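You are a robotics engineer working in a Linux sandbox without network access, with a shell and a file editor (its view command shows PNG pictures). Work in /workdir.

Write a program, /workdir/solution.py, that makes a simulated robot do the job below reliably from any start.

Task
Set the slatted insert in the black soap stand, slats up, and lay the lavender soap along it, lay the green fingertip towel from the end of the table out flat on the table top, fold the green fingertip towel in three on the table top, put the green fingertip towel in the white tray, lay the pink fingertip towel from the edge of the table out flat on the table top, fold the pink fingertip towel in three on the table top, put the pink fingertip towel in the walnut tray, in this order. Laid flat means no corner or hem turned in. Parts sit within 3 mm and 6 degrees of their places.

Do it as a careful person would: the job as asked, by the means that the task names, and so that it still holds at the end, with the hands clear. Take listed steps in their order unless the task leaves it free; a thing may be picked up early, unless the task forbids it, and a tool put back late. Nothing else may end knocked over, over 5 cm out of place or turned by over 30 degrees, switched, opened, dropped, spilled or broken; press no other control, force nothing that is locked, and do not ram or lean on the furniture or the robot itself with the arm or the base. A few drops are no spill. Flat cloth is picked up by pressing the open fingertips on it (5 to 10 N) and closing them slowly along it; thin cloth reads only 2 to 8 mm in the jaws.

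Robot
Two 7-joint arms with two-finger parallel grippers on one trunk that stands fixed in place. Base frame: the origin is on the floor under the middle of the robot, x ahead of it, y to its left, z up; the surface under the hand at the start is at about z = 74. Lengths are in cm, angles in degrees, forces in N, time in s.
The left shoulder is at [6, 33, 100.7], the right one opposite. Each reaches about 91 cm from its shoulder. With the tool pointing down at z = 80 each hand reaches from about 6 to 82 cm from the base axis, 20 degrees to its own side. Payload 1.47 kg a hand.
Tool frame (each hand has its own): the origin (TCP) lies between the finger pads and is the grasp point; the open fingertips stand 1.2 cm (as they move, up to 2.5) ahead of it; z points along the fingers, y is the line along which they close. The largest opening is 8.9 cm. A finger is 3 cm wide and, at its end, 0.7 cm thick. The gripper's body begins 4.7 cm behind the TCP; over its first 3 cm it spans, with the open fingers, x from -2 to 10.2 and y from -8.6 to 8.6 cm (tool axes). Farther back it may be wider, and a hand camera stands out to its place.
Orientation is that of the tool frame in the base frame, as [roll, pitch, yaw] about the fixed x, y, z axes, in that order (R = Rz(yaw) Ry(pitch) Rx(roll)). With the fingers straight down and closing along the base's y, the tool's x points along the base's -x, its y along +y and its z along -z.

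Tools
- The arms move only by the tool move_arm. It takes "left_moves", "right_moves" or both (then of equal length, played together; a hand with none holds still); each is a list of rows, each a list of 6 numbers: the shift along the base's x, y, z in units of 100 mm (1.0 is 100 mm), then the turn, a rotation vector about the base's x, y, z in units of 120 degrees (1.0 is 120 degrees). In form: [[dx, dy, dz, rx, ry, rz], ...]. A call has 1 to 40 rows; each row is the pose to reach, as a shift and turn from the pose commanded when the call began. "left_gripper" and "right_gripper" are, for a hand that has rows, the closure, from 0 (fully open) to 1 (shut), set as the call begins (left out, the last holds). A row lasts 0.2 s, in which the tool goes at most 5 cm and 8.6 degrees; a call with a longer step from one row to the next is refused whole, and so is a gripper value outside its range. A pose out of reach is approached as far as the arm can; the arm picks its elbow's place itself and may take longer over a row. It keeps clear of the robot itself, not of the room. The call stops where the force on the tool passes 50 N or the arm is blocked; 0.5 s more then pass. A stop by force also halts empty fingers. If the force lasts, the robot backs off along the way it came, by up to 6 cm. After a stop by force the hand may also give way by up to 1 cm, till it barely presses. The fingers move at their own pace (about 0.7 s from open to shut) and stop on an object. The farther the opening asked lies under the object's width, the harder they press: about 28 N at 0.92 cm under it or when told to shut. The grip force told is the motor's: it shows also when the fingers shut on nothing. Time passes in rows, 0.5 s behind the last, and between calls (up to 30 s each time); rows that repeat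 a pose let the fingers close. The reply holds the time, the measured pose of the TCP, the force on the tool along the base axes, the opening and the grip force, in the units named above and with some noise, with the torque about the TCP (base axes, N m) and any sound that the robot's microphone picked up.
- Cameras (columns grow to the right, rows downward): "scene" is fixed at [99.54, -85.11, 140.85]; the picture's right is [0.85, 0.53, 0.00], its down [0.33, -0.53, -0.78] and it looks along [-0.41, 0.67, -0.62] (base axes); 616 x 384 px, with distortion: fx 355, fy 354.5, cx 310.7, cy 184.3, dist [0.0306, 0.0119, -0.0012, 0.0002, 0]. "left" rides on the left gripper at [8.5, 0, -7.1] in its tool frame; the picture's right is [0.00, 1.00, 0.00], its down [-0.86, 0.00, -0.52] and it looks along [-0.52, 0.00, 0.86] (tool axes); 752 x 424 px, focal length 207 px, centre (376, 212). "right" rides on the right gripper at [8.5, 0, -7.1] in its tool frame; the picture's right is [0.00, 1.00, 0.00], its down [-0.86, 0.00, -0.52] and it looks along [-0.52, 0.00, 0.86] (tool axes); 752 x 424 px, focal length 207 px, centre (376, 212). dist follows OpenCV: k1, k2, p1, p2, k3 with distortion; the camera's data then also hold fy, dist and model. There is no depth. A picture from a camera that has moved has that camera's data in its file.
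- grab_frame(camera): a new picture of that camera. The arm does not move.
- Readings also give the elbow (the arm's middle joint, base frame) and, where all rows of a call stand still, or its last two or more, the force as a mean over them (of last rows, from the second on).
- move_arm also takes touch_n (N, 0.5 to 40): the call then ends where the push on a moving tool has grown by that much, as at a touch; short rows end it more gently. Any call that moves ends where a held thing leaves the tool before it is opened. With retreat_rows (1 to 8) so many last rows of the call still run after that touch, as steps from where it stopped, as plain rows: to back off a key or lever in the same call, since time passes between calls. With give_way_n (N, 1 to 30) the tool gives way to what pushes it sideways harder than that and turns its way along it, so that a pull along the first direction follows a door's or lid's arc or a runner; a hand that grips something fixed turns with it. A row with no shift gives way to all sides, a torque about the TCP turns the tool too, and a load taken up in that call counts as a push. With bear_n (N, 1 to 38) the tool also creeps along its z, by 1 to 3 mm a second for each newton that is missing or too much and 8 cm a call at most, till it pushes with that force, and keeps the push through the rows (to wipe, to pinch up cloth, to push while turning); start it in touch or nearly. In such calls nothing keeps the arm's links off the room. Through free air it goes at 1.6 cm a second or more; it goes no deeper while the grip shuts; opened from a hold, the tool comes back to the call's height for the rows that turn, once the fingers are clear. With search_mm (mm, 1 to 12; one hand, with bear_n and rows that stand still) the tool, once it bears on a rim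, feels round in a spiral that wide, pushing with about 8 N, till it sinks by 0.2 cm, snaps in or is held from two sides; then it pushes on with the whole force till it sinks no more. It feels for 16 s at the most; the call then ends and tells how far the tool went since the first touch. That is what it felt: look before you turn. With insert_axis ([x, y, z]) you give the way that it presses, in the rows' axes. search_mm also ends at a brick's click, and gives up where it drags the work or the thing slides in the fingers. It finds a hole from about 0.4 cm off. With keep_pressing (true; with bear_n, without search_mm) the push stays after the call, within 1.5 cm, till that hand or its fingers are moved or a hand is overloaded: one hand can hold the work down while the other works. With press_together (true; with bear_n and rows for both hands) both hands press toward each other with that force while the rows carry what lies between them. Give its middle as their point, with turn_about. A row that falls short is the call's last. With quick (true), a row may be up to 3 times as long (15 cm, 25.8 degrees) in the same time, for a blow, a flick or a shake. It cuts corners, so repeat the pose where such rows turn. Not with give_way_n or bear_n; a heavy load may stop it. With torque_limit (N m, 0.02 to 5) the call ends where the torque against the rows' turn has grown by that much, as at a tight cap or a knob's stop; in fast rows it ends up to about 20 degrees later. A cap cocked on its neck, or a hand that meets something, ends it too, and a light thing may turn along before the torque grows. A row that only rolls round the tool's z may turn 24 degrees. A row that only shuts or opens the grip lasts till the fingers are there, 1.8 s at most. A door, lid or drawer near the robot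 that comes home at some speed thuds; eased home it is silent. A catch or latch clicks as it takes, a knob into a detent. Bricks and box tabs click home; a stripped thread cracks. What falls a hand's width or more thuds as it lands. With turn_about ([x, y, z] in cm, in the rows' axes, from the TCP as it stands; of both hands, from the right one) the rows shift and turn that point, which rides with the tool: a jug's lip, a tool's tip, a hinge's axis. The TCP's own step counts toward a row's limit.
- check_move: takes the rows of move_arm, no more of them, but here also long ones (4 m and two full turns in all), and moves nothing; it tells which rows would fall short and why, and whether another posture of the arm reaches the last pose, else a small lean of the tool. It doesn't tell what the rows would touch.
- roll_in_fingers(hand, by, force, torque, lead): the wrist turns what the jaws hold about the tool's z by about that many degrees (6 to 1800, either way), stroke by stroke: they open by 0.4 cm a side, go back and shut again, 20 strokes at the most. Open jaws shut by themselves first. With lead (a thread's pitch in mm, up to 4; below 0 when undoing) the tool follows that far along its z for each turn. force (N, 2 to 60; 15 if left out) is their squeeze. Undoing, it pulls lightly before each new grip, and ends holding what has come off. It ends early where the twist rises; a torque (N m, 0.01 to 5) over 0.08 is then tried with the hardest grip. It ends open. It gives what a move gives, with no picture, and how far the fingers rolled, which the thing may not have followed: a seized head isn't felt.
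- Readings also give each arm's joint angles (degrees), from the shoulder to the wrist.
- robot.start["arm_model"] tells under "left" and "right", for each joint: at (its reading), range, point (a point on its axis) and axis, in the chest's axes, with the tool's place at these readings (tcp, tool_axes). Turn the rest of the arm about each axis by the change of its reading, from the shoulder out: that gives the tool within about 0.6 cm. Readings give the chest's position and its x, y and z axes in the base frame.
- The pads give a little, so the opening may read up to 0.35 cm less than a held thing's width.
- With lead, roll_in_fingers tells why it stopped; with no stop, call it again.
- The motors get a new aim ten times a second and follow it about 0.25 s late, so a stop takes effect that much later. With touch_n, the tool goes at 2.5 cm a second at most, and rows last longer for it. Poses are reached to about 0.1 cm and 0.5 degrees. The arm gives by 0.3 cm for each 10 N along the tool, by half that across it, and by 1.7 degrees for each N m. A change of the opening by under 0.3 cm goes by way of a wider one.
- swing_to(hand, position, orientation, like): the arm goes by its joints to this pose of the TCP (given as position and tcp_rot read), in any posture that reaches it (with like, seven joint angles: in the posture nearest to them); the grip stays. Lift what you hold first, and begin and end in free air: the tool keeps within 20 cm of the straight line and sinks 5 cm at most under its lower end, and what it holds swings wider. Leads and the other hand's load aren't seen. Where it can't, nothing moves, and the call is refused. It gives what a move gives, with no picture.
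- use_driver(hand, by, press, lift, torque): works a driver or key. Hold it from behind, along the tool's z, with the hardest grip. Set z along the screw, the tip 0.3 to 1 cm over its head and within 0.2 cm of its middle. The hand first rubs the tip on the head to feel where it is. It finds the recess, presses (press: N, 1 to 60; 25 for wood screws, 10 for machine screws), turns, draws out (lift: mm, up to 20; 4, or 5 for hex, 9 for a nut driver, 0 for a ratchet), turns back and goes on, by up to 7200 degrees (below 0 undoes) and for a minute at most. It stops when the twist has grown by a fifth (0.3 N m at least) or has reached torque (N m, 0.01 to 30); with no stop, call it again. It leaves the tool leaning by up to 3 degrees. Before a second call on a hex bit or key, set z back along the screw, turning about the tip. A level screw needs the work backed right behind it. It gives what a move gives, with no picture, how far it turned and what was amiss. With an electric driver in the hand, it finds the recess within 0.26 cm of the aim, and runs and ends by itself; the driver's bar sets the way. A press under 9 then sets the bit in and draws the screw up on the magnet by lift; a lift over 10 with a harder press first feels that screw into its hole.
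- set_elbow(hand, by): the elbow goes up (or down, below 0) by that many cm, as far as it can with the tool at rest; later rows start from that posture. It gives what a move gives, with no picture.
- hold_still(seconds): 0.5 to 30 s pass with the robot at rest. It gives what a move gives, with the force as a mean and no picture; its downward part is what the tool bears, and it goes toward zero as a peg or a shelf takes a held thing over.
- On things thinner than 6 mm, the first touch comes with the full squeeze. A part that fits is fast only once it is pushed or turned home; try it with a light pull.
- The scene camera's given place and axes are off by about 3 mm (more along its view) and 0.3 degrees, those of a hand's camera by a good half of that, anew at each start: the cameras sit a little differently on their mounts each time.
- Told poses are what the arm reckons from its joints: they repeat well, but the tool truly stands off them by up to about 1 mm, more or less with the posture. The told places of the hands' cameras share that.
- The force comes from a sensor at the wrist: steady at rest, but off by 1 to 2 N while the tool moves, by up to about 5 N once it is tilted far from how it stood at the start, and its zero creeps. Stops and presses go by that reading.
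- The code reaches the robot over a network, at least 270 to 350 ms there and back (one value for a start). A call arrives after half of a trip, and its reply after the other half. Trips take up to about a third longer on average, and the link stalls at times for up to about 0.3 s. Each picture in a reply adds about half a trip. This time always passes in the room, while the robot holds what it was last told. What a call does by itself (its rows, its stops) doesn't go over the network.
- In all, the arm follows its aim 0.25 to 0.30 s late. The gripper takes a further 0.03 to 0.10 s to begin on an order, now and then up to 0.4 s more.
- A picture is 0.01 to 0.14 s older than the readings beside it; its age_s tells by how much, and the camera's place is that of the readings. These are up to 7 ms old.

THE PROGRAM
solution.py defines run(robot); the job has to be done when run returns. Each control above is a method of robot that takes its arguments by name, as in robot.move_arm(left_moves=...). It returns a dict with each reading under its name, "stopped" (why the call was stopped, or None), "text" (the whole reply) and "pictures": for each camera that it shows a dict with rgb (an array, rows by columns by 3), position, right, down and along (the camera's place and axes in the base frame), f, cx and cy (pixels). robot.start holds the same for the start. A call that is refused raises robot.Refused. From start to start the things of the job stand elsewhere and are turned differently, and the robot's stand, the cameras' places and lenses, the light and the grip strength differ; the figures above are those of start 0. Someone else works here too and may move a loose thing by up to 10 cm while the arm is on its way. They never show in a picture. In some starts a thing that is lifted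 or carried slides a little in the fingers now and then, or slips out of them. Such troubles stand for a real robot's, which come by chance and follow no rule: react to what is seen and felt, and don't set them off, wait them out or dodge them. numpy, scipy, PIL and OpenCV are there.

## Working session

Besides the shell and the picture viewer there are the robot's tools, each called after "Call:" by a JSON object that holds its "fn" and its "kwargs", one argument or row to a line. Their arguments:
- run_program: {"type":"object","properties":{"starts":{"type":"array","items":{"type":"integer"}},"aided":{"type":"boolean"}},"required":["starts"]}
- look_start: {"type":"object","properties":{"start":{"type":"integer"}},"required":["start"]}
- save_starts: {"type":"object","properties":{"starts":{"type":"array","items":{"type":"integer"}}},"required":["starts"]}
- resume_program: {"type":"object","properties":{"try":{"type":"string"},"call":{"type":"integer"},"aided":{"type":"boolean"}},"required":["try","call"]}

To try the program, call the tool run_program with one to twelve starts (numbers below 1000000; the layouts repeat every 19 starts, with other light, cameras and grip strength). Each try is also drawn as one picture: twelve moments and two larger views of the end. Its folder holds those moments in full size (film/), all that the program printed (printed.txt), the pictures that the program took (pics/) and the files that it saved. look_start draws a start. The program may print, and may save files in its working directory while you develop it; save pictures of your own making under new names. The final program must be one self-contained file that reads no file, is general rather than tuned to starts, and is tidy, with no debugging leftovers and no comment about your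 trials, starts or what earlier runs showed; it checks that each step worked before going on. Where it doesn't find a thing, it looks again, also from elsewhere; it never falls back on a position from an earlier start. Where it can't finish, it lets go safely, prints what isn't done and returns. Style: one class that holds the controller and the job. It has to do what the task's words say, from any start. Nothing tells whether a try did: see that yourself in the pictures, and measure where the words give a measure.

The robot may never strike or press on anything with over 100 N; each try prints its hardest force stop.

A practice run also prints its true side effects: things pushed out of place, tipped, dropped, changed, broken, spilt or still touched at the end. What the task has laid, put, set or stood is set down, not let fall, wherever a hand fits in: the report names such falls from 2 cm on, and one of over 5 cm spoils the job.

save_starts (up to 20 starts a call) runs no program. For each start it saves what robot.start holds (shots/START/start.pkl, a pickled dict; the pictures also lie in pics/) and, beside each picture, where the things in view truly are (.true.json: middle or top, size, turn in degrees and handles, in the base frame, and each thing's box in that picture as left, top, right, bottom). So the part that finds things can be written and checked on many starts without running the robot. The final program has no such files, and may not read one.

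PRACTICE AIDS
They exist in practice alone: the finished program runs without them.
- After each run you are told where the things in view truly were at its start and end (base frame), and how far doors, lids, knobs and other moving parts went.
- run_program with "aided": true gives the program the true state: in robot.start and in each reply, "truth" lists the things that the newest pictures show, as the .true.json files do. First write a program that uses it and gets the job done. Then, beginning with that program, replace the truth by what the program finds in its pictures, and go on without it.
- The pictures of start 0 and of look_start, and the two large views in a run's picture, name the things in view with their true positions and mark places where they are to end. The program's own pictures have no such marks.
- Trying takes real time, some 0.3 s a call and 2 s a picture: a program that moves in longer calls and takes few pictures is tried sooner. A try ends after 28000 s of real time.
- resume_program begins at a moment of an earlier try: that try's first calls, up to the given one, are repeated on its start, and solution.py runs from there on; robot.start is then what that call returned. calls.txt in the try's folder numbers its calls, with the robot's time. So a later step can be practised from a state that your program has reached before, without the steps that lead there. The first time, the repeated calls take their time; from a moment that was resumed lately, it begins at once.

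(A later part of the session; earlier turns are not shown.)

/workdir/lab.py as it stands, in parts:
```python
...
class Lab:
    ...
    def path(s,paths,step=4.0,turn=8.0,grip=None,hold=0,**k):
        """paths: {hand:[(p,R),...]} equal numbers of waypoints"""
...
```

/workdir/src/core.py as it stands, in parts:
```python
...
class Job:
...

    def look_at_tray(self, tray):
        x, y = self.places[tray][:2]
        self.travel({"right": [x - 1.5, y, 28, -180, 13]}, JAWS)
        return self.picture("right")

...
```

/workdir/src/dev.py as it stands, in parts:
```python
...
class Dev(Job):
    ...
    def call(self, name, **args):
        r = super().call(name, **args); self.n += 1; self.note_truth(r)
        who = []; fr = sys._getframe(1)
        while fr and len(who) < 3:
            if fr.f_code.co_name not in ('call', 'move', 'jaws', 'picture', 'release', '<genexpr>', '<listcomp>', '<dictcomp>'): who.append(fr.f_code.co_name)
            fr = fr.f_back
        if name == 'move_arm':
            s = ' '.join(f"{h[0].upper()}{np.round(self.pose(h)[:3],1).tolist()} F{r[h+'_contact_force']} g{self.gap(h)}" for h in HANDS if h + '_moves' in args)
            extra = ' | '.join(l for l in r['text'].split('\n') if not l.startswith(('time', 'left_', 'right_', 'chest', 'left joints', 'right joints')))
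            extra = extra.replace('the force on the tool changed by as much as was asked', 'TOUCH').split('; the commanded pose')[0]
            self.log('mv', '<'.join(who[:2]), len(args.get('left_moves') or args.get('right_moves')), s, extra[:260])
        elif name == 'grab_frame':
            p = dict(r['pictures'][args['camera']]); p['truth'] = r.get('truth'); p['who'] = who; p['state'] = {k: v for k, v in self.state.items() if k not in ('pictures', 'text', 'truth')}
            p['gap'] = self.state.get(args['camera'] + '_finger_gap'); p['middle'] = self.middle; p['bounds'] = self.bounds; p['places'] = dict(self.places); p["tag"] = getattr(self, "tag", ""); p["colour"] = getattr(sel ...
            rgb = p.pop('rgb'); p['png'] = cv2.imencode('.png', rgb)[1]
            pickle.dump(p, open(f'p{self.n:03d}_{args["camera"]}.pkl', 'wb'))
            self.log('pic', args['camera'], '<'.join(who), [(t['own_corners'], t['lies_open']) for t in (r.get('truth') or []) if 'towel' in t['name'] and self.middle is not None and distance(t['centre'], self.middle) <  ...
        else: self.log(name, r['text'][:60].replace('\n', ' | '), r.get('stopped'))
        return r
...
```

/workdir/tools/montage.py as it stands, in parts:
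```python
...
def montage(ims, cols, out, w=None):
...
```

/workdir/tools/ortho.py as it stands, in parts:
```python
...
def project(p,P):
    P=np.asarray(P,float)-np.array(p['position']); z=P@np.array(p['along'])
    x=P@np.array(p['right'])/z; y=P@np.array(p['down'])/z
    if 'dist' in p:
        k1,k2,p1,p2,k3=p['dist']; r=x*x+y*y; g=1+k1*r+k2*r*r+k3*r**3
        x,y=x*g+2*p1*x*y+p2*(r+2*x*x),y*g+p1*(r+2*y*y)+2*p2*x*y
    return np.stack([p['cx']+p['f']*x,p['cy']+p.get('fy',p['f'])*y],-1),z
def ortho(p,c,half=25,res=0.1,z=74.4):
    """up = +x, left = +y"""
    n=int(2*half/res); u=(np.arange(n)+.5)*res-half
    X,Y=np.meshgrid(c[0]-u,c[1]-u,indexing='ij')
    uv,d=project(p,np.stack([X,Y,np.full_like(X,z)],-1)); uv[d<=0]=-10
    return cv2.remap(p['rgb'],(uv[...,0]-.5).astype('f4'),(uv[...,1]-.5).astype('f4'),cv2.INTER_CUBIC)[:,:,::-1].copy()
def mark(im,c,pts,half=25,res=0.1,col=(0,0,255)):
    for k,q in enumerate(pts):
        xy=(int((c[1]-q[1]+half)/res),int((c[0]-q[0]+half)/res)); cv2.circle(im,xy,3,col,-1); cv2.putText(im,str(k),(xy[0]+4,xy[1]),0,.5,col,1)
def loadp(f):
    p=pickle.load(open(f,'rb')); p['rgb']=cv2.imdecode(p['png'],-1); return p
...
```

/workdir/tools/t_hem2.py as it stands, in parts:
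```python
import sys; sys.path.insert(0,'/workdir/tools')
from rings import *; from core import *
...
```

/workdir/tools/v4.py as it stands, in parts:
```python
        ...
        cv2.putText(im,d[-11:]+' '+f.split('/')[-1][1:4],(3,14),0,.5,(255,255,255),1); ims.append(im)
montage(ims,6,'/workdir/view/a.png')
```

Call:
{"fn": "run_program", "kwargs": {
  "starts": [69,70,71,72,73,74,75,76,78,80,84,87],
  "aided": true
}}

```text
start 69: the program ran to its end; ended at 267 s after 169 calls; force stops 0; side effects: none; picture: runs/013_start69/film.png
truly, at the start (base frame, cm): slatted insert middle [51.0, 7.0, 74.8], turned 7.0 degrees; lavender soap middle [53.0, -10.3, 75.1], turned -43.0 degrees; fingertip towel middle [58.7, 30.4, 76.5], its own corners [[63.5, 29.6, 74.3], [58.5, 21.5, 74.3], [51.8, 22.4, 74.3], [66.7, 34.7, 74.3]], 23% lying open; table top top [65.0, -25.5, 74.0], turned -90.0 degrees; tray white top [41.5, -48.8, 74.6], turned -1.0 degrees; fingertip towel middle [35.0, 28.2, 76.0], its own corners [[38.3, 35.8, 74.3], [44.0, 27.9, 74.3], [23.0, 23.2, 74.3], [36.1, 33.5, 76.7]], 34% lying open; tray walnut top [44.6, -27.6, 74.6], turned 9.0 degrees; walnut tray middle [44.6, -27.6, 75.3], turned 9.0 degrees; soap stand middle [62.0, -3.5, 74.9], turned -90.0 degrees; white tray middle [41.5, -48.8, 75.3], turned -1.0 degrees
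truly, at the end (base frame, cm): slatted insert middle [62.0, -3.6, 75.8], turned -90.0 degrees; lavender soap middle [62.2, -3.3, 77.8], turned 90.0 degrees; fingertip towel middle [58.7, 30.4, 76.5], its own corners [[63.5, 29.6, 74.3], [58.5, 21.5, 74.3], [51.8, 22.4, 74.3], [66.7, 34.7, 74.3]], 23% lying open; table top top [65.0, -25.5, 74.0], turned -90.0 degrees; tray white top [41.5, -48.8, 74.6], turned -1.0 degrees; fingertip towel middle [35.0, 28.2, 76.0], its own corners [[38.3, 35.8, 74.3], [44.0, 27.9, 74.3], [23.0, 23.2, 74.3], [36.1, 33.5, 76.7]], 34% lying open; tray walnut top [44.6, -27.6, 74.6], turned 9.0 degrees; walnut tray middle [44.6, -27.6, 75.3], turned 9.0 degrees; soap stand middle [62.0, -3.5, 74.9], turned -90.0 degrees; white tray middle [41.5, -48.8, 75.3], turned -1.0 degrees
Stopped: cannot find: insert
Not done: set the insert in the stand and lay the soap on it
Not done: lay out, fold and put away the green towel
Not done: lay out, fold and put away the pink towel
Not done: leave the soap in its place
267

start 70: the program ran to its end; ended at 654 s after 262 calls; force stops 0; side effects: none; picture: runs/013_start70/film.png
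truly, at the start (base frame, cm): slatted insert middle [51.4, -2.8, 74.8], turned 54.0 degrees; lavender soap middle [72.5, -16.0, 75.1], turned 63.0 degrees; fingertip towel middle [58.7, 20.4, 76.5], its own corners [[63.6, 19.6, 74.3], [58.5, 11.5, 74.3], [51.8, 12.4, 74.3], [66.7, 24.7, 74.3]], 23% lying open; table top top [65.0, -35.5, 74.0], turned -90.0 degrees; tray white top [43.8, -57.6, 74.6], turned -6.0 degrees; fingertip towel middle [38.4, 18.2, 75.9], its own corners [[40.2, 25.7, 74.3], [48.4, 17.7, 74.3], [26.0, 14.1, 74.3], [39.1, 23.3, 75.8]], 36% lying open; tray walnut top [44.0, -37.6, 74.6], turned 6.0 degrees; walnut tray middle [44.0, -37.6, 75.3], turned 6.0 degrees; soap stand middle [62.0, -13.5, 74.9], turned -90.0 degrees; white tray middle [43.8, -57.6, 75.3], turned -6.0 degrees
truly, at the end (base frame, cm): slatted insert middle [62.0, -13.5, 75.8], turned 90.0 degrees; lavender soap middle [62.0, -13.4, 77.8], turned 89.0 degrees; fingertip towel middle [43.4, -57.1, 75.7], its own corners [[56.9, -64.1, 74.9], [29.3, -59.8, 76.7], [30.0, -50.4, 74.9], [57.1, -54.0, 75.0]], 38% lying open; table top top [65.0, -35.5, 74.0], turned -90.0 degrees; tray white top [43.8, -57.6, 74.6], turned -6.0 degrees; fingertip towel middle [45.0, -38.4, 75.7], its own corners [[30.5, -34.2, 74.9], [56.1, -37.0, 74.9], [59.4, -42.9, 76.9], [30.7, -42.6, 76.5]], 35% lying open; tray walnut top [44.0, -37.6, 74.6], turned 6.0 degrees; walnut tray middle [44.0, -37.6, 75.3], turned 6.0 degrees; soap stand middle [62.0, -13.5, 74.9], turned -90.0 degrees
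654

start 71: the program ran to its end; ended at 572 s after 210 calls; force stops 0; side effects: none; picture: runs/013_start71/film.png
truly, at the start (base frame, cm): slatted insert middle [67.2, 23.1, 74.8], turned -61.0 degrees; lavender soap middle [71.4, -10.4, 75.1], turned 173.0 degrees; fingertip towel middle [63.7, 40.3, 76.5], its own corners [[68.6, 39.5, 74.3], [63.5, 31.4, 74.3], [56.8, 32.4, 74.3], [71.7, 44.6, 74.3]], 23% lying open; table top top [70.0, -15.5, 74.0], turned -90.0 degrees; tray white top [51.9, -36.3, 74.6], turned -9.0 degrees; fingertip towel middle [40.0, 38.2, 76.0], its own corners [[43.3, 45.8, 74.3], [49.0, 37.9, 74.3], [28.0, 33.2, 74.3], [41.1, 43.4, 76.7]], 34% lying open; tray walnut top [47.8, -16.2, 74.6], turned -5.0 degrees; walnut tray middle [47.8, -16.2, 75.3], turned -5.0 degrees; soap stand middle [67.0, 6.5, 74.9], turned -90.0 degrees; white tray middle [51.9, -36.3, 75.3], turned -9.0 degrees
truly, at the end (base frame, cm): slatted insert middle [67.0, 6.5, 75.8], turned -90.0 degrees; lavender soap middle [67.0, 6.4, 77.8], turned -90.0 degrees; fingertip towel middle [53.7, -36.8, 75.8], its own corners [[40.1, -39.4, 75.8], [43.1, -29.9, 74.9], [60.7, -33.8, 74.9], [66.4, -42.2, 77.2]], 34% lying open; table top top [70.0, -15.5, 74.0], turned -90.0 degrees; tray white top [51.9, -36.3, 74.6], turned -9.0 degrees; fingertip towel middle [48.1, -17.5, 75.7], its own corners [[61.8, -21.8, 77.3], [33.6, -20.7, 77.7], [35.3, -19.2, 74.9], [57.9, -23.1, 75.0]], 40% lying open; tray walnut top [47.8, -17.0, 74.6], turned -5.0 degrees; walnut tray middle [47.8, -17.0, 75.3], turned -5.0 degrees; white tray middle [51.9, -36.3, 75.3], turned -9.0 degrees; soap stand middle [67.0, 6.5, 74.9], turned -90.0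 degrees
572

start 72: the program ran to its end; ended at 2215 s after 870 calls; force stops 2, the hardest at 50 N; side effects: towel pink on the floor; tray walnut was pushed out of place; picture: runs/013_start72/film.png
truly, at the start (base frame, cm): slatted insert middle [63.4, 13.4, 74.8], turned -68.0 degrees; lavender soap middle [68.7, -17.7, 75.1], turned 124.0 degrees; fingertip towel middle [58.7, 30.3, 76.5], its own corners [[63.6, 29.5, 74.3], [58.5, 21.4, 74.3], [52.2, 22.2, 74.3], [66.7, 34.7, 74.3]], 23% lying open; table top top [65.0, -25.5, 74.0], turned -90.0 degrees; tray white top [47.0, -48.5, 74.6], turned -7.0 degrees; fingertip towel middle [39.6, 26.8, 75.9], its own corners [[41.7, 34.3, 74.3], [49.5, 26.9, 74.3], [27.8, 21.7, 74.3], [39.1, 32.7, 77.1]], 39% lying open; tray walnut top [42.8, -26.1, 74.6], turned 10.0 degrees; white tray middle [47.0, -48.5, 75.3], turned -7.0 degrees; soap stand middle [62.0, -3.5, 74.9], turned -90.0 degrees; walnut tray middle [42.8, -26.1, 75.3], turned 10.0 degrees
truly, at the end (base frame, cm): slatted insert middle [62.0, -3.4, 75.8], turned -90.0 degrees; lavender soap middle [62.2, -3.5, 77.8], turned -90.0 degrees; fingertip towel middle [47.6, -48.4, 75.7], its own corners [[55.6, -44.8, 74.9], [59.6, -54.6, 74.9], [34.3, -51.7, 76.8], [35.3, -41.6, 74.9]], 35% lying open; table top top [65.0, -25.5, 74.0], turned -90.0 degrees; tray white top [47.0, -48.5, 74.6], turned -7.0 degrees; tray walnut top [57.3, -29.8, 74.6], turned 6.0 degrees; walnut tray middle [57.3, -29.8, 75.3], turned 6.0 degrees; soap stand middle [62.0, -3.5, 74.9], turned -90.0 degrees; white tray middle [47.0, -48.5, 75.3], turned -7.0 degrees
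Not done: lay out, fold and put away the pink towel
Not done: leave the soap in its place
2215

start 73: the program ran to its end; ended at 1580 s after 588 calls; force stops 3, the hardest at 50 N; side effects: tray walnut was pushed out of place; picture: runs/013_start73/film.png
truly, at the start (base frame, cm): slatted insert middle [57.8, 4.4, 74.8], turned -104.0 degrees; lavender soap middle [71.4, -23.4, 75.1], turned -45.0 degrees; fingertip towel middle [63.7, 25.4, 76.5], its own corners [[68.5, 24.6, 74.3], [63.5, 16.5, 74.3], [56.8, 17.4, 74.3], [71.7, 29.7, 74.3]], 23% lying open; table top top [70.0, -30.5, 74.0], turned -90.0 degrees; tray white top [49.0, -53.4, 74.6], turned -8.0 degrees; fingertip towel middle [44.2, 26.4, 76.0], its own corners [[47.2, 34.3, 74.3], [53.9, 25.6, 74.3], [31.8, 23.1, 74.3], [45.5, 31.4, 75.5]], 35% lying open; tray walnut top [47.3, -31.2, 74.6], turned -5.0 degrees; white tray middle [49.0, -53.4, 75.3], turned -8.0 degrees; blue pyjama top middle [67.4, -84.9, 76.9], its own corners (two of the hem, then the upper outer ends) [[72.2, -86.9, 74.2], [65.7, -86.4, 74.1], [58.9, -87.0, 74.1], [73.9, -81.2, 74.1]], the middle of its top edge [61.9, -83.5, 76.2], 20% lying open; soap stand middle [67.0, -8.5, 74.9], turned -90.0 degrees
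truly, at the end (base frame, cm): slatted insert middle [67.1, -8.5, 75.8], turned -90.0 degrees; lavender soap middle [67.1, -8.4, 77.8], turned 90.0 degrees; fingertip towel middle [49.3, -52.7, 75.7], its own corners [[61.9, -58.9, 76.5], [57.6, -49.5, 74.9], [37.0, -46.2, 74.9], [36.0, -56.1, 76.5]], 36% lying open; table top top [70.0, -30.5, 74.0], turned -90.0 degrees; tray white top [49.0, -53.4, 74.6], turned -8.0 degrees; fingertip towel middle [56.5, 7.9, 75.0], its own corners [[58.5, 22.8, 75.4], [56.0, 18.3, 74.8], [52.3, -5.6, 74.3], [43.8, 1.4, 74.7]], 46% lying open; tray walnut top [49.4, -21.5, 74.6], turned -24.0 degrees; walnut tray middle [49.4, -21.5, 75.3], turned -24.0 degrees; soap stand middle [67.0, -8.5, 74.9], turned -90.0 degrees; white tray middle [49.0, -53.4, 75.3], turned -8.0 degrees
Not done: lay out, fold and put away the pink towel
Not done: leave the soap in its place
1580

start 74: the program ran to its end; ended at 1610 s after 585 calls; force stops 0; side effects: none; picture: runs/013_start74/film.png
truly, at the start (base frame, cm): slatted insert middle [65.1, -9.0, 74.8], turned -173.0 degrees; lavender soap middle [77.4, -13.0, 75.1], turned -122.0 degrees; fingertip towel middle [63.7, 35.4, 76.5], its own corners [[68.5, 34.6, 74.3], [63.5, 26.5, 74.3], [56.8, 27.4, 74.3], [71.7, 39.7, 74.3]], 23% lying open; table top top [70.0, -20.5, 74.0], turned -90.0 degrees; tray white top [48.8, -41.3, 74.6], turned -2.0 degrees; fingertip towel middle [44.9, 37.8, 75.8], its own corners [[48.0, 45.1, 74.3], [54.6, 35.6, 74.3], [32.8, 35.0, 74.3], [46.4, 42.2, 75.8]], 36% lying open; tray walnut top [50.9, -23.0, 74.6], turned 3.0 degrees; white tray middle [48.8, -41.3, 75.3], turned -2.0 degrees
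truly, at the end (base frame, cm): slatted insert middle [67.0, 1.6, 75.8], turned -90.0 degrees; lavender soap middle [67.0, 1.5, 77.8], turned 90.0 degrees; fingertip towel middle [50.8, -40.4, 75.7], its own corners [[57.9, -35.7, 74.9], [63.2, -44.7, 75.3], [37.2, -45.3, 76.0], [38.8, -35.5, 74.9]], 34% lying open; table top top [70.0, -20.5, 74.0], turned -90.0 degrees; tray white top [48.8, -41.3, 74.6], turned -2.0 degrees; fingertip towel middle [54.1, -20.4, 75.8], its own corners [[40.8, -26.3, 76.7], [69.3, -22.1, 76.4], [64.8, -15.6, 74.9], [38.8, -18.8, 74.9]], 34% lying open; tray walnut top [53.9, -21.9, 74.6], turned 5.0 degrees; walnut tray middle [53.9, -21.9, 75.3], turned 5.0 degrees; white tray middle [48.8, -41.3, 75.3], turned -2.0 degrees; soap stand middle [67.0, 1.5, 74.9], turned -90.0 degrees
1610

start 75: the program ran to its end; ended at 790 s after 298 calls; force stops 0; side effects: none; picture: runs/013_start75/film.png
truly, at the start (base frame, cm): slatted insert middle [57.6, -6.4, 74.8], turned 76.0 degrees; lavender soap middle [71.3, -34.7, 75.1], turned -65.0 degrees; fingertip towel middle [58.7, 10.3, 76.5], its own corners [[63.6, 9.5, 74.3], [58.5, 1.4, 74.3], [51.8, 2.4, 74.3], [66.7, 14.6, 74.3]], 23% lying open; table top top [65.0, -45.5, 74.0], turned -90.0 degrees; tray white top [48.5, -67.9, 74.6], turned 4.0 degrees; fingertip towel middle [35.0, 8.2, 76.0], its own corners [[38.3, 15.8, 74.3], [44.0, 7.9, 74.3], [23.0, 3.2, 74.3], [36.1, 13.4, 76.7]], 34% lying open; tray walnut top [43.0, -49.1, 74.6], turned -4.0 degrees; soap stand middle [62.0, -23.5, 74.9], turned -90.0 degrees; walnut tray middle [43.0, -49.1, 75.3], turned -4.0 degrees; white tray middle [48.5, -67.9, 75.3], turned 4.0 degrees
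truly, at the end (base frame, cm): slatted insert middle [62.0, -23.6, 75.8], turned 90.0 degrees; lavender soap middle [62.0, -23.6, 77.8], turned 90.0 degrees; fingertip towel middle [48.5, -67.9, 75.6], its own corners [[62.6, -72.3, 75.8], [57.8, -63.6, 75.0], [35.4, -64.0, 75.0], [36.2, -74.1, 75.9]], 36% lying open; table top top [65.0, -45.5, 74.0], turned -90.0 degrees; tray white top [48.5, -67.9, 74.6], turned 4.0 degrees; fingertip towel middle [44.1, -50.9, 75.8], its own corners [[30.0, -54.2, 74.9], [54.2, -56.0, 75.1], [57.9, -55.9, 78.1], [29.7, -51.4, 77.5]], 37% lying open; tray walnut top [43.0, -49.1, 74.6], turned -4.0 degrees; soap stand middle [62.0, -23.5, 74.9], turned -90.0 degrees; walnut tray middle [43.0, -49.1, 75.3], turned -4.0 degrees
790

start 76: the program ran to its end; ended at 1542 s after 572 calls; force stops 0; side effects: none; picture: runs/013_start76/film.png
truly, at the start (base frame, cm): slatted insert middle [81.0, 1.1, 74.8], turned 19.0 degrees; lavender soap middle [64.5, -19.9, 75.1], turned -33.0 degrees; fingertip towel middle [63.7, 25.4, 76.5], its own corners [[68.5, 24.6, 74.3], [63.5, 16.5, 74.3], [56.8, 17.4, 74.3], [71.7, 29.7, 74.3]], 23% lying open; table top top [70.0, -30.5, 74.0], turned -90.0 degrees; tray white top [54.7, -52.9, 74.6], turned -2.0 degrees; fingertip towel middle [40.0, 23.2, 76.0], its own corners [[43.3, 30.8, 74.3], [49.0, 22.9, 74.3], [28.0, 18.2, 74.3], [41.1, 28.5, 76.7]], 34% lying open; tray walnut top [48.0, -33.2, 74.6], turned 2.0 degrees; walnut tray middle [48.0, -33.2, 75.3], turned 2.0 degrees; soap stand middle [67.0, -8.5, 74.9], turned -90.0 degrees
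truly, at the end (base frame, cm): slatted insert middle [67.0, -8.5, 75.8], turned 90.0 degrees; lavender soap middle [67.1, -8.4, 77.8], turned 90.0 degrees; fingertip towel middle [56.4, -52.1, 75.7], its own corners [[60.8, -53.7, 74.9], [42.9, -47.3, 75.0], [42.5, -56.1, 76.4], [71.2, -53.6, 76.8]], 36% lying open; table top top [70.0, -30.5, 74.0], turned -90.0 degrees; tray white top [54.7, -52.9, 74.6], turned -2.0 degrees; fingertip towel middle [49.0, -34.5, 75.8], its own corners [[62.7, -36.1, 77.0], [34.5, -38.6, 76.0], [37.4, -33.9, 74.9], [64.5, -39.7, 78.2]], 38% lying open; tray walnut top [47.3, -33.4, 74.6], turned 5.0 degrees; walnut tray middle [47.3, -33.4, 75.3], turned 5.0 degrees; soap stand middle [67.0, -8.5, 74.9], turned -90.0 degrees; white tray middle [54.7, -52.9, 75.3], turned -2.0 degrees
Not done: lay out, fold and put away the pink towel
Not done: leave the soap in its place
1542

start 78: the program ran to its end; ended at 1576 s after 585 calls; force stops 1, the hardest at 50 N; side effects: none; picture: runs/013_start78/film.png
truly, at the start (base frame, cm): slatted insert middle [55.8, 15.3, 74.8], turned 2.0 degrees; lavender soap middle [61.6, -9.9, 75.1], turned 27.0 degrees; fingertip towel middle [63.7, 35.3, 76.6], its own corners [[68.6, 34.5, 74.3], [63.5, 26.4, 74.3], [57.0, 27.3, 74.3], [71.7, 39.7, 74.3]], 23% lying open; table top top [70.0, -20.5, 74.0], turned -90.0 degrees; tray white top [51.9, -42.3, 74.6], turned -2.0 degrees; fingertip towel middle [45.8, 35.6, 75.8], its own corners [[48.7, 43.1, 74.3], [54.6, 33.4, 74.2], [33.9, 33.1, 74.3], [46.9, 40.4, 77.2]], 37% lying open; tray walnut top [50.4, -24.0, 74.6], turned -5.0 degrees; walnut tray middle [50.4, -24.0, 75.3], turned -5.0 degrees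; soap stand middle [67.0, 1.5, 74.9], turned -90.0 degrees; white tray middle [51.9, -42.3, 75.3], turned -2.0 degrees
truly, at the end (base frame, cm): slatted insert middle [67.1, 1.4, 75.8], turned -90.0 degrees; lavender soap middle [67.0, 1.3, 77.8], turned 90.0 degrees; fingertip towel middle [51.6, -41.1, 75.9], its own corners [[38.1, -45.7, 77.0], [66.2, -45.3, 76.4], [63.6, -37.6, 74.9], [38.6, -36.0, 75.3]], 34% lying open; table top top [70.0, -20.5, 74.0], turned -90.0 degrees; tray white top [51.9, -42.3, 74.6], turned -2.0 degrees; fingertip towel middle [37.5, 5.9, 75.0], its own corners [[41.0, -8.8, 75.4], [42.9, 20.0, 76.5], [34.3, 21.3, 74.3], [31.5, -8.4, 74.3]], 37% lying open; tray walnut top [50.5, -25.4, 74.6], turned -4.0 degrees; walnut tray middle [50.5, -25.4, 75.3], turned -4.0 degrees; white tray middle [51.9, -42.3, 75.3], turned -2.0 degrees; soap stand middle [67.0, 1.5, 74.9], turned -90.0 degrees
Not done: lay out, fold and put away the pink towel
Not done: leave the soap in its place
1576

start 80: the program ran to its end; ended at 1178 s after 449 calls; force stops 2, the hardest at 50 N; side effects: none; picture: runs/013_start80/film.png
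truly, at the start (base frame, cm): slatted insert middle [50.8, 7.8, 74.8], turned 95.0 degrees; lavender soap middle [73.0, -6.9, 75.1], turned 41.0 degrees; fingertip towel middle [58.7, 30.4, 76.5], its own corners [[63.5, 29.6, 74.3], [58.5, 21.5, 74.3], [51.8, 22.4, 74.3], [66.7, 34.7, 74.3]], 23% lying open; table top top [65.0, -25.5, 74.0], turned -90.0 degrees; tray white top [44.0, -47.4, 74.6], turned 5.0 degrees; fingertip towel middle [35.0, 28.2, 76.0], its own corners [[38.3, 35.8, 74.3], [44.0, 27.9, 74.3], [23.0, 23.2, 74.3], [36.1, 33.5, 76.7]], 34% lying open; tray walnut top [42.4, -28.3, 74.6], turned 3.0 degrees; walnut tray middle [42.4, -28.3, 75.3], turned 3.0 degrees; soap stand middle [62.0, -3.5, 74.9], turned -90.0 degrees; white tray middle [44.0, -47.4, 75.3], turned 5.0 degrees
truly, at the end (base frame, cm): slatted insert middle [62.0, -3.4, 75.8], turned 91.0 degrees; lavender soap middle [62.0, -3.5, 77.8], turned 91.0 degrees; fingertip towel middle [45.7, -46.4, 76.0], its own corners [[31.7, -51.9, 76.9], [60.4, -49.3, 76.6], [54.1, -50.1, 75.0], [35.5, -52.6, 75.0]], 34% lying open; table top top [65.0, -25.5, 74.0], turned -90.0 degrees; tray white top [44.0, -47.4, 74.6], turned 5.0 degrees; fingertip towel middle [48.6, -28.7, 75.7], its own corners [[38.6, -26.1, 74.9], [58.9, -30.6, 74.9], [62.5, -31.0, 77.3], [33.6, -33.7, 76.1]], 40% lying open; tray walnut top [47.0, -28.0, 74.6], turned 5.0 degrees; walnut tray middle [47.0, -28.0, 75.3], turned 5.0 degrees; white tray middle [44.0, -47.4, 75.3], turned 5.0 degrees; soap stand middle [62.0, -3.5, 74.9], turned -90.0 degrees
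1178

start 84: the program ran to its end; ended at 1687 s after 631 calls; force stops 1, the hardest at 50 N; side effects: tray walnut was pushed out of place; picture: runs/013_start84/film.png
truly, at the start (base frame, cm): slatted insert middle [81.8, 9.1, 74.8], turned -71.0 degrees; lavender soap middle [60.2, 12.8, 75.1], turned 88.0 degrees; fingertip towel middle [63.7, 35.4, 76.5], its own corners [[68.5, 34.6, 74.3], [63.5, 26.5, 74.3], [56.8, 27.4, 74.3], [71.7, 39.7, 74.3]], 23% lying open; table top top [70.0, -20.5, 74.0], turned -90.0 degrees; tray white top [53.1, -43.8, 74.6], turned 0.0 degrees; fingertip towel middle [44.6, 33.1, 75.9], its own corners [[48.1, 40.7, 74.3], [54.2, 32.7, 74.3], [32.6, 30.2, 74.3], [41.7, 46.8, 74.3]], 40% lying open; tray walnut top [51.0, -23.2, 74.6], turned -6.0 degrees; walnut tray middle [51.0, -23.2, 75.3], turned -6.0 degrees; soap stand middle [67.0, 1.5, 74.9], turned -90.0 degrees
truly, at the end (base frame, cm): slatted insert middle [67.1, 1.6, 75.8], turned -90.0 degrees; lavender soap middle [67.2, 1.6, 77.8], turned 90.0 degrees; fingertip towel middle [54.2, -45.1, 75.8], its own corners [[40.6, -47.4, 74.9], [65.1, -50.1, 75.8], [68.6, -47.2, 78.1], [40.2, -47.9, 77.9]], 37% lying open; table top top [70.0, -20.5, 74.0], turned -90.0 degrees; tray white top [53.1, -43.8, 74.6], turned 0.0 degrees; fingertip towel middle [43.7, 6.5, 74.3], its own corners [[31.0, 21.1, 75.3], [29.8, -7.8, 74.3], [56.4, -8.8, 74.3], [57.1, 21.0, 74.3]], 100% lying open; tray walnut top [58.1, -22.3, 74.6], turned -12.0 degrees; walnut tray middle [58.1, -22.3, 75.3], turned -12.0 degrees; white tray middle [53.1, -43.8, 75.3], turned 0.0 degrees; soap stand middle [67.0, 1.5, 74.9], turned -90.0 degrees
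Not done: lay out, fold and put away the pink towel
Not done: leave the soap in its place
1686

start 87: the program ran to its end; ended at 1542 s after 577 calls; force stops 1, the hardest at 50 N; side effects: none; picture: runs/013_start87/film.png
truly, at the start (base frame, cm): slatted insert middle [52.8, 18.8, 74.8], turned 79.0 degrees; lavender soap middle [52.6, -2.9, 75.1], turned -159.0 degrees; fingertip towel middle [58.7, 40.3, 76.5], its own corners [[63.6, 39.5, 74.3], [58.5, 31.4, 74.3], [51.8, 32.4, 74.3], [66.7, 44.6, 74.3]], 23% lying open; table top top [65.0, -15.5, 74.0], turned -90.0 degrees; tray white top [48.6, -38.6, 74.6], turned -2.0 degrees; fingertip towel middle [35.0, 38.2, 76.0], its own corners [[38.3, 45.8, 74.3], [44.0, 37.9, 74.3], [23.0, 33.2, 74.3], [36.1, 43.4, 76.7]], 34% lying open; tray walnut top [45.7, -18.3, 74.6], turned 2.0 degrees; walnut tray middle [45.7, -18.3, 75.3], turned 2.0 degrees; soap stand middle [62.0, 6.5, 74.9], turned -90.0 degrees
truly, at the end (base frame, cm): slatted insert middle [62.1, 6.4, 75.8], turned 90.0 degrees; lavender soap middle [62.0, 6.4, 77.8], turned -90.0 degrees; fingertip towel middle [50.3, -39.4, 76.0], its own corners [[48.9, -43.4, 75.9], [37.7, -44.4, 74.9], [62.6, -44.4, 76.1], [57.1, -38.8, 74.8]], 34% lying open; table top top [65.0, -15.5, 74.0], turned -90.0 degrees; tray white top [48.6, -38.6, 74.6], turned -2.0 degrees; fingertip towel middle [48.6, -19.9, 75.8], its own corners [[57.8, -24.2, 74.9], [61.6, -21.0, 76.7], [37.2, -26.1, 76.5], [39.3, -22.9, 74.9]], 40% lying open; tray walnut top [48.2, -19.0, 74.6], turned 4.0 degrees; walnut tray middle [48.2, -19.0, 75.3], turned 4.0 degrees; white tray middle [48.6, -38.6, 75.3], turned -2.0 degrees;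 soap stand middle [62.0, 6.5, 74.9], turned -90.0 degrees
Not done: lay out, fold and put away the pink towel
Not done: leave the soap in its place
1542
```

```bash
cd /workdir; cat > tools/v5.py <<'EOF'
# usage: v5.py cols size regex(on tag|who) dirs...  -> fold/tray views, tight crops
import sys,glob,re; sys.path.insert(0,'/workdir/tools')
from ortho import *; from montage import montage
cols=int(sys.argv[1]); S=int(sys.argv[2]); ims=[]
for d in sys.argv[4:]:
    for f in sorted(glob.glob(d+'/p*.pkl')):
        p=loadp(f)
        if not re.search(sys.argv[3],p['tag']+'|'+'<'.join(p['who'])): continue
        tray='look_at_tray' in p['who']; c=np.array((p['position'][0]-5,p['position'][1]))
        ts=[t for t in p.get('truth') or [] if 'towel' in t['name'] and np.linalg.norm(np.array(t['centre'][:2])-c)<15]
        if not tray and ts: c=np.array(ts[0]['centre'][:2])
        im=ortho(p,c,20,40/S,75.8)
        for t in ts: mark(im,c,t['own_corners'],20,40/S)
        if not tray: im=np.rot90(im).copy()
        im=im[:,S//4:-S//4].copy()
        for t in ts: cv2.putText(im,f"{t['lies_open']} {t['top_z']}",(2,S-4),0,.42,(255,255,255),1)
        cv2.putText(im,d.split('start')[1]+' '+f.split('/')[-1][1:4]+' '+p['tag'][4:],(2,12),0,.42,(0,255,255),1); ims.append(im)
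print(len(ims)); montage(ims,cols,'/workdir/view/a.png')
EOF
python3 tools/v5.py 16 240 'lies_in_tray' runs/013_*; cp view/a.png view/b.png;  python3 tools/v5.py 16 240 'fold.*survey<put_away' runs/013_*
```

```text
44
50
```

View /workdir/view/b.png

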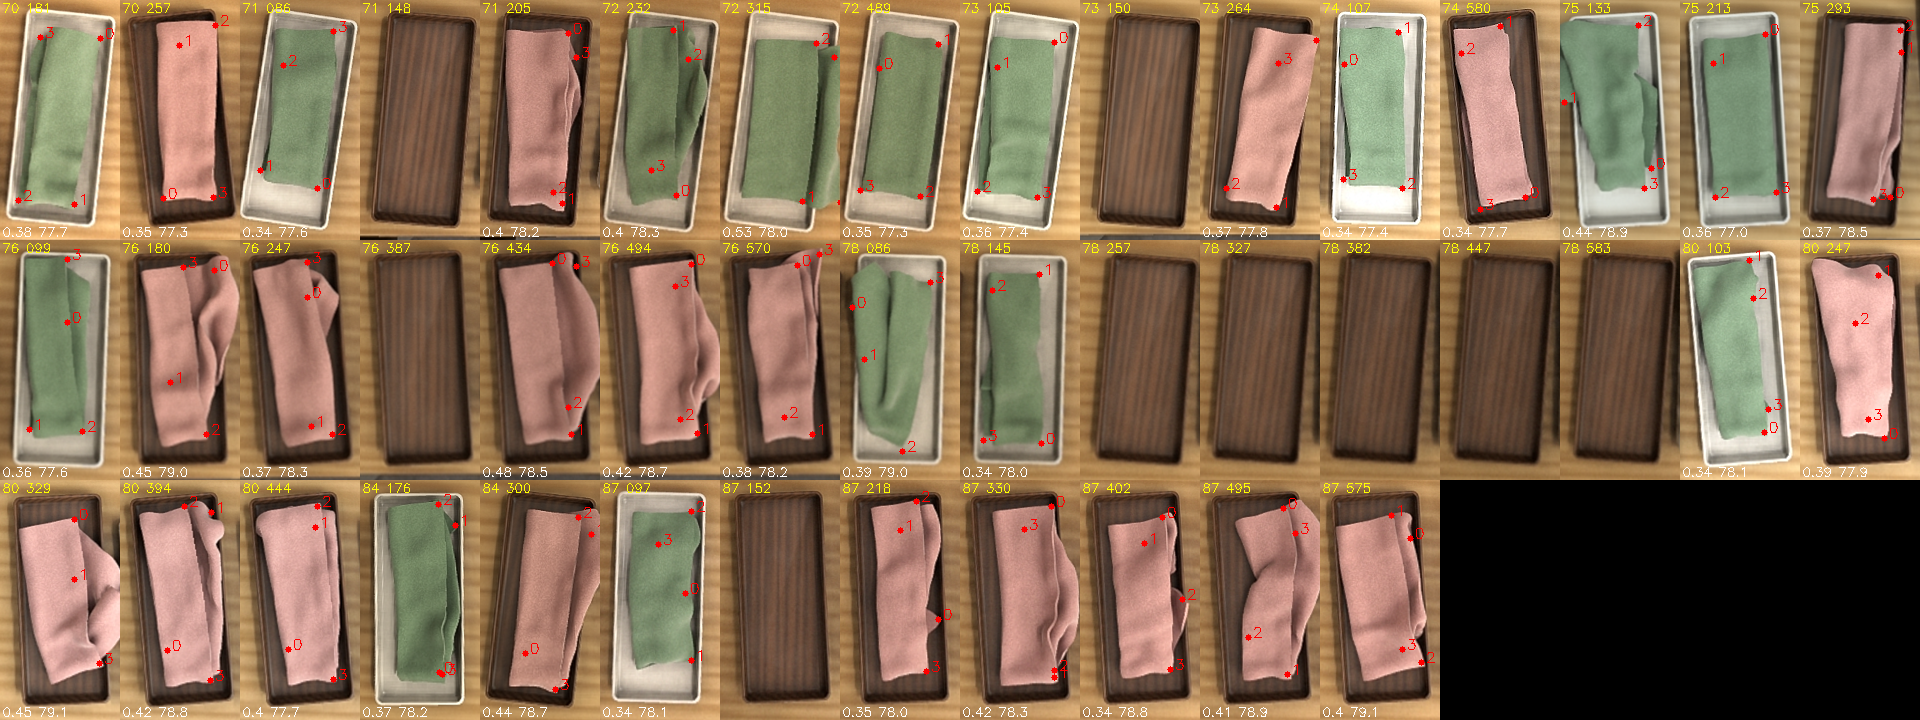

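View /workdir/view/a.png

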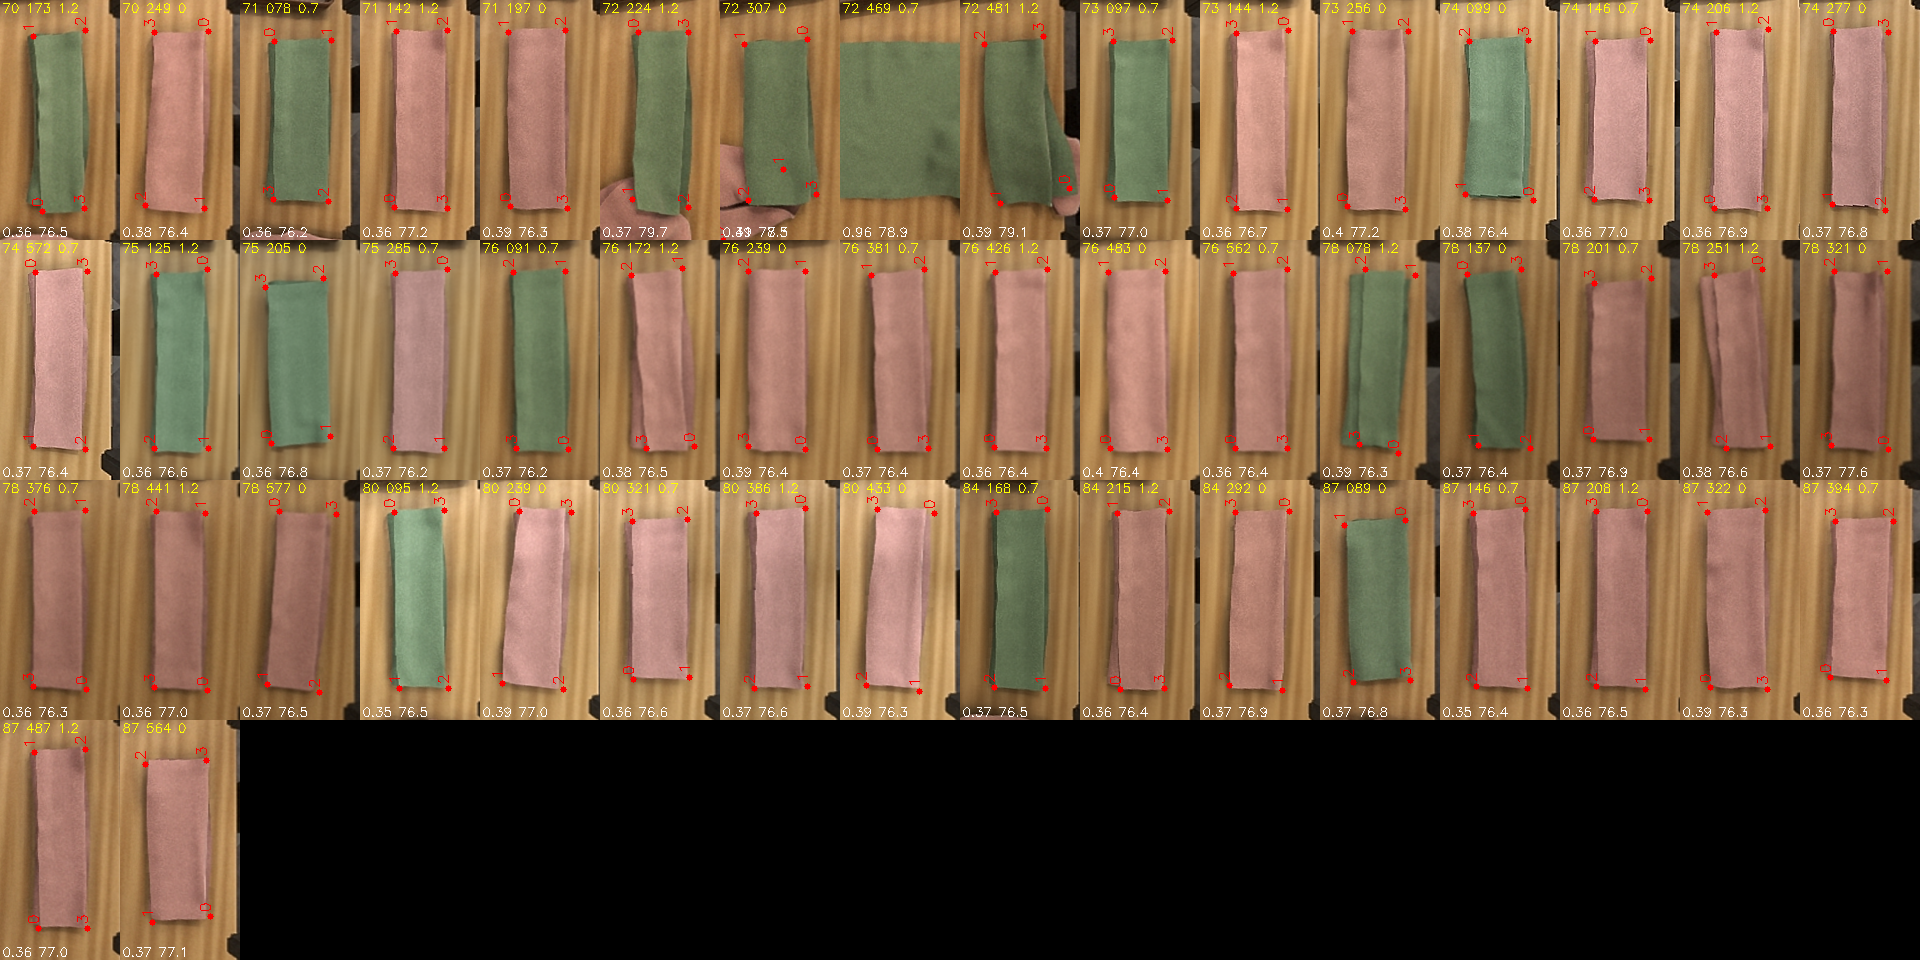

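```bash
cd /workdir; for s in 70 71 73 74 76 78 80 87; do echo -n "$s: "; grep -E "mv pinch<lay_in_tray 3 " runs/013_start$s/log.txt | sed -E 's/.*#([0-9]+)\].*R\[.*, ([-0-9.]+)\] F.* g([0-9.]+).*/#\1 z\2 g\3/' | tr '\n' ';'; echo; done; grep -E "#(25[1-7]|32[1-7])\]" runs/013_start78/log.txt | cut -c1-250;  grep -E "#(14[2-8])\]" runs/013_start71/log.txt | cut -c1-250; grep -h "passed its limit" runs/013_*/log.txt | cut -c1-150; grep -c "strip?" runs/013_start74/log.txt; grep -E "strip\?" runs/013_start74/log.txt
```

```text
70: #176 z1.3 g0.91;#252 z1.2 g1.25;
71: #81 z1.1 g1.29;#145 z0.6 g0.0;#146 z0.6 g4.02;#200 z1.1 g0.97;
73: #100 z1.1 g1.11;#147 z0.6 g0.0;#148 z0.6 g3.99;#259 z1.2 g1.05;
74: #102 z1.0 g1.12;#575 z1.1 g1.06;
76: #94 z1.2 g1.32;#175 z0.9 g1.12;#242 z1.2 g0.77;#384 z0.6 g0.0;#385 z0.6 g3.96;#429 z1.1 g0.88;#486 z1.2 g0.97;#565 z1.2 g0.92;
78: #81 z1.0 g0.64;#140 z1.2 g0.92;#254 z0.5 g0.0;#255 z0.5 g4.0;#324 z0.5 g0.0;#325 z0.5 g4.0;#379 z0.5 g0.0;#380 z0.5 g4.0;#444 z0.5 g0.0;#445 z0.5 g4.0;#580 z0.5 g0.0;#581 z0.5 g4.0;
80: #98 z1.1 g0.77;#242 z1.0 g0.92;#324 z1.1 g0.92;#389 z0.9 g1.08;#436 z1.1 g0.92;
87: #92 z1.0 g0.93;#149 z0.6 g0.0;#150 z0.6 g3.99;#213 z1.0 g0.81;#325 z0.9 g1.05;#397 z1.1 g0.99;#490 z0.9 g0.87;#567 z1.0 g0.81;
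[1908 688.1 #251] pic right survey<put_away<<lambda> [([[33.4, -8.9, 74.3], [32.1, 20.7, 74.3], [39.4, 20.9, 75.6], [41.4, -7.9, 75.7]], 0.38)]
[1908 688.1 #251] strip? [31.7 11.2] 0.39
[1911 692.5 #252] mv travel<pinch 11 L[42.0, 43.9, 25.1] F[-0.3, -0.2, -0.3] g4.0 R[49.5, -26.0, 3.0] F[0.3, -0.3, 0.6] g4.03 
[1913 694.9 #253] mv pinch<lay_in_tray 7 R[49.5, -26.1, 0.5] F[-0.3, -0.1, 0.9] g4.03 stopped in row 7 (right hand): TOUCH
[1915 697.1 #254] mv pinch<lay_in_tray 3 R[49.5, -26.1, 0.5] F[-1.7, -0.7, 5.9] g0.0 
[1917 699.4 #255] mv pinch<lay_in_tray 3 R[49.5, -26.1, 0.5] F[0.4, -0.2, 0.9] g4.0 
[1918 701.9 #256] mv travel<look_at_tray 8 L[42.0, 44.0, 25.0] F[-0.3, -0.1, -0.2] g8.85 R[49.1, -23.4, 27.8] F[0.2, 0.2, 0.3] g8.85 
[1919 701.9 #257] pic right look_at_tray<lies_in_tray<put_away [([[33.4, -8.9, 74.3], [32.1, 20.7, 74.3], [39.4, 20.9, 75.6], [41.4, -7.9, 75.7]], 0.38)]
[1920 701.9 #257] in tray? 0.67 25.84
[1920 701.9 #257] strip? [ 9.5 20.7] 0.18
[2255 875.2 #321] pic right survey<put_away<<lambda> [([[32.2, 21.0, 74.4], [32.4, -8.8, 75.0], [41.1, -8.8, 76.0], [41.6, 20.3, 76.4]], 0.37)]
[2255 875.2 #321] strip? [31.6 11. ] 0.37
[2258 879.0 #322] mv travel<pinch 11 L[42.0, 44.0, 25.0] F[-0.4, 0.0, -0.2] g4.03 R[49.2, -26.5, 3.0] F[0.6, -0.2, 0.5] g3.95 
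[2260 881.3 #323] mv pinch<lay_in_tray 7 R[49.2, -26.6, 0.5] F[-0.1, -0.4, 2.0] g3.95 stopped in row 7 (right hand): TOUCH
[2262 883.2 #324] mv pinch<lay_in_tray 3 R[49.3, -26.5, 0.5] F[-2.8, -0.1, 7.6] g0.0 
[2264 885.4 #325] mv pinch<lay_in_tray 3 R[49.3, -26.6, 0.5] F[0.3, -0.2, 0.3] g4.0 
[2266 887.9 #326] mv travel<look_at_tray 8 L[42.0, 44.0, 25.0] F[0.0, 0.1, -0.4] g8.88 R[49.0, -24.1, 27.8] F[0.3, -0.3, 0.6] g8.85 
[2267 887.9 #327] pic right look_at_tray<lies_in_tray<put_away [([[32.2, 21.0, 74.4], [32.4, -8.8, 75.0], [41.1, -8.8, 76.0], [41.6, 20.3, 76.4]], 0.37)]
[2267 887.9 #327] in tray? 0.07 25.8
[2267 887.9 #327] strip? [ 9.1 19.6] 0.16
[1085 388.2 #142] pic right survey<put_away<<lambda> [([[41.2, 28.0, 75.9], [41.0, -1.3, 76.1], [32.4, -1.5, 74.3], [32.5, 28.1, 74.3]], 0.36)]
[1085 388.2 #142] strip? [32.  11.2] 0.39
[1089 392.2 #143] mv travel<pinch 11 L[42.0, 49.5, 25.0] F[-0.4, 0.4, 0.1] g3.98 R[46.5, -18.9, 3.1] F[-0.7, -0.3, -0.1] g4.02 
[1093 394.6 #144] mv pinch<lay_in_tray 7 R[46.5, -18.7, 0.6] F[-0.3, -0.5, 0.6] g4.02 stopped in row 7 (right hand): TOUCH
[1098 397.0 #145] mv pinch<lay_in_tray 3 R[46.5, -18.7, 0.6] F[-2.2, -1.3, 5.8] g0.0 
[1100 399.3 #146] mv pinch<lay_in_tray 3 R[46.5, -18.7, 0.6] F[-0.3, -0.3, 0.2] g4.02 
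[1104 401.8 #147] mv travel<look_at_tray 8 L[42.0, 49.5, 25.0] F[-0.2, 0.1, 0.6] g8.85 R[46.3, -16.2, 27.7] F[-0.4, -0.6, 0.1] g8.89 
[1105 401.8 #148] pic right look_at_tray<lies_in_tray<put_away [([[41.2, 28.0, 75.9], [41.0, -1.3, 76.1], [32.4, -1.5, 74.3], [32.5, 28.1, 74.3]], 0.36)]
[1105 401.8 #148] in tray? 0.81 25.94
[1105 401.8 #148] strip? [ 9.3 20. ] 0.2
[4010 1636.3 #635] mv pinch<pinch_either_way 3 R[38.6, -31.0, 0.7] F[-0.5, 0.6, -1.1] g0.0 stops so far: 1, the hardest at 50 N | stopped in row 1 (ri
[4921 2201.6 #862] mv pinch<pinch_either_way 3 R[67.9, -27.2, 0.6] F[-1.7, 0.9, 0.0] g0.0 stops so far: 2, the hardest at 50 N | stopped in row 1 (rig
[1087 425.0 #159] mv pinch<pinch_either_way 3 R[41.9, -31.9, 0.7] F[0.6, -0.2, 0.2] g1.59 stops so far: 1, the hardest at 50 N | stopped in row 1 (rig
[2007 755.1 #277] mv pinch<pinch_either_way 3 R[36.2, -30.9, 0.6] F[0.4, 0.1, 3.0] g0.0 stops so far: 2, the hardest at 50 N | stopped in row 1 (right
[2661 1453.3 #538] mv pinch<pinch_either_way 3 R[53.1, -27.8, 2.6] F[1.0, -0.5, 0.1] g0.0 stops so far: 3, the hardest at 50 N | stopped in row 1 (rig
[2608 1055.7 #391] mv pinch<pinch_either_way 3 R[44.2, -24.2, 0.5] F[-0.3, 0.4, 0.1] g0.0 stops so far: 1, the hardest at 50 N | stopped in row 1 (rig
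[ 913 286.4 #117] mv travel<pinch 11 R[36.1, -33.2, 2.5] F[0.0, -0.4, 0.4] g4.51 stops so far: 1, the hardest at 50 N | stopped in row 11 (right hand)
[1025 323.1 #132] mv pinch<pinch_either_way 3 R[38.5, -29.2, 0.6] F[-0.1, 0.1, 0.2] g0.0 stops so far: 2, the hardest at 50 N | stopped in row 1 (righ
[2625 1167.3 #436] mv pinch<pinch_either_way 3 L[38.4, -15.9, 0.5] F[-0.8, 0.6, 4.1] g0.0 stops so far: 1, the hardest at 50 N | stopped in row 1 (lef
[1669 637.1 #251] mv pinch<pinch_either_way 3 R[36.5, -19.3, 0.7] F[-1.0, -0.7, -0.3] g0.0 stops so far: 1, the hardest at 50 N | stopped in row 1 (ri
7
[ 558 238.0 #99] strip? [11. 27.] 0.34
[ 622 262.1 #107] strip? [26.7 10.9] 0.33
[ 954 375.5 #146] strip? [31.9 11.4] 0.34
[1429 538.3 #206] strip? [32.1 11.4] 0.34
[1945 742.3 #277] strip? [31.9 11.4] 0.34
[2981 1572.9 #572] strip? [10.  30.6] 0.33
[3033 1598.2 #580] strip? [29.8  9.3] 0.31
```

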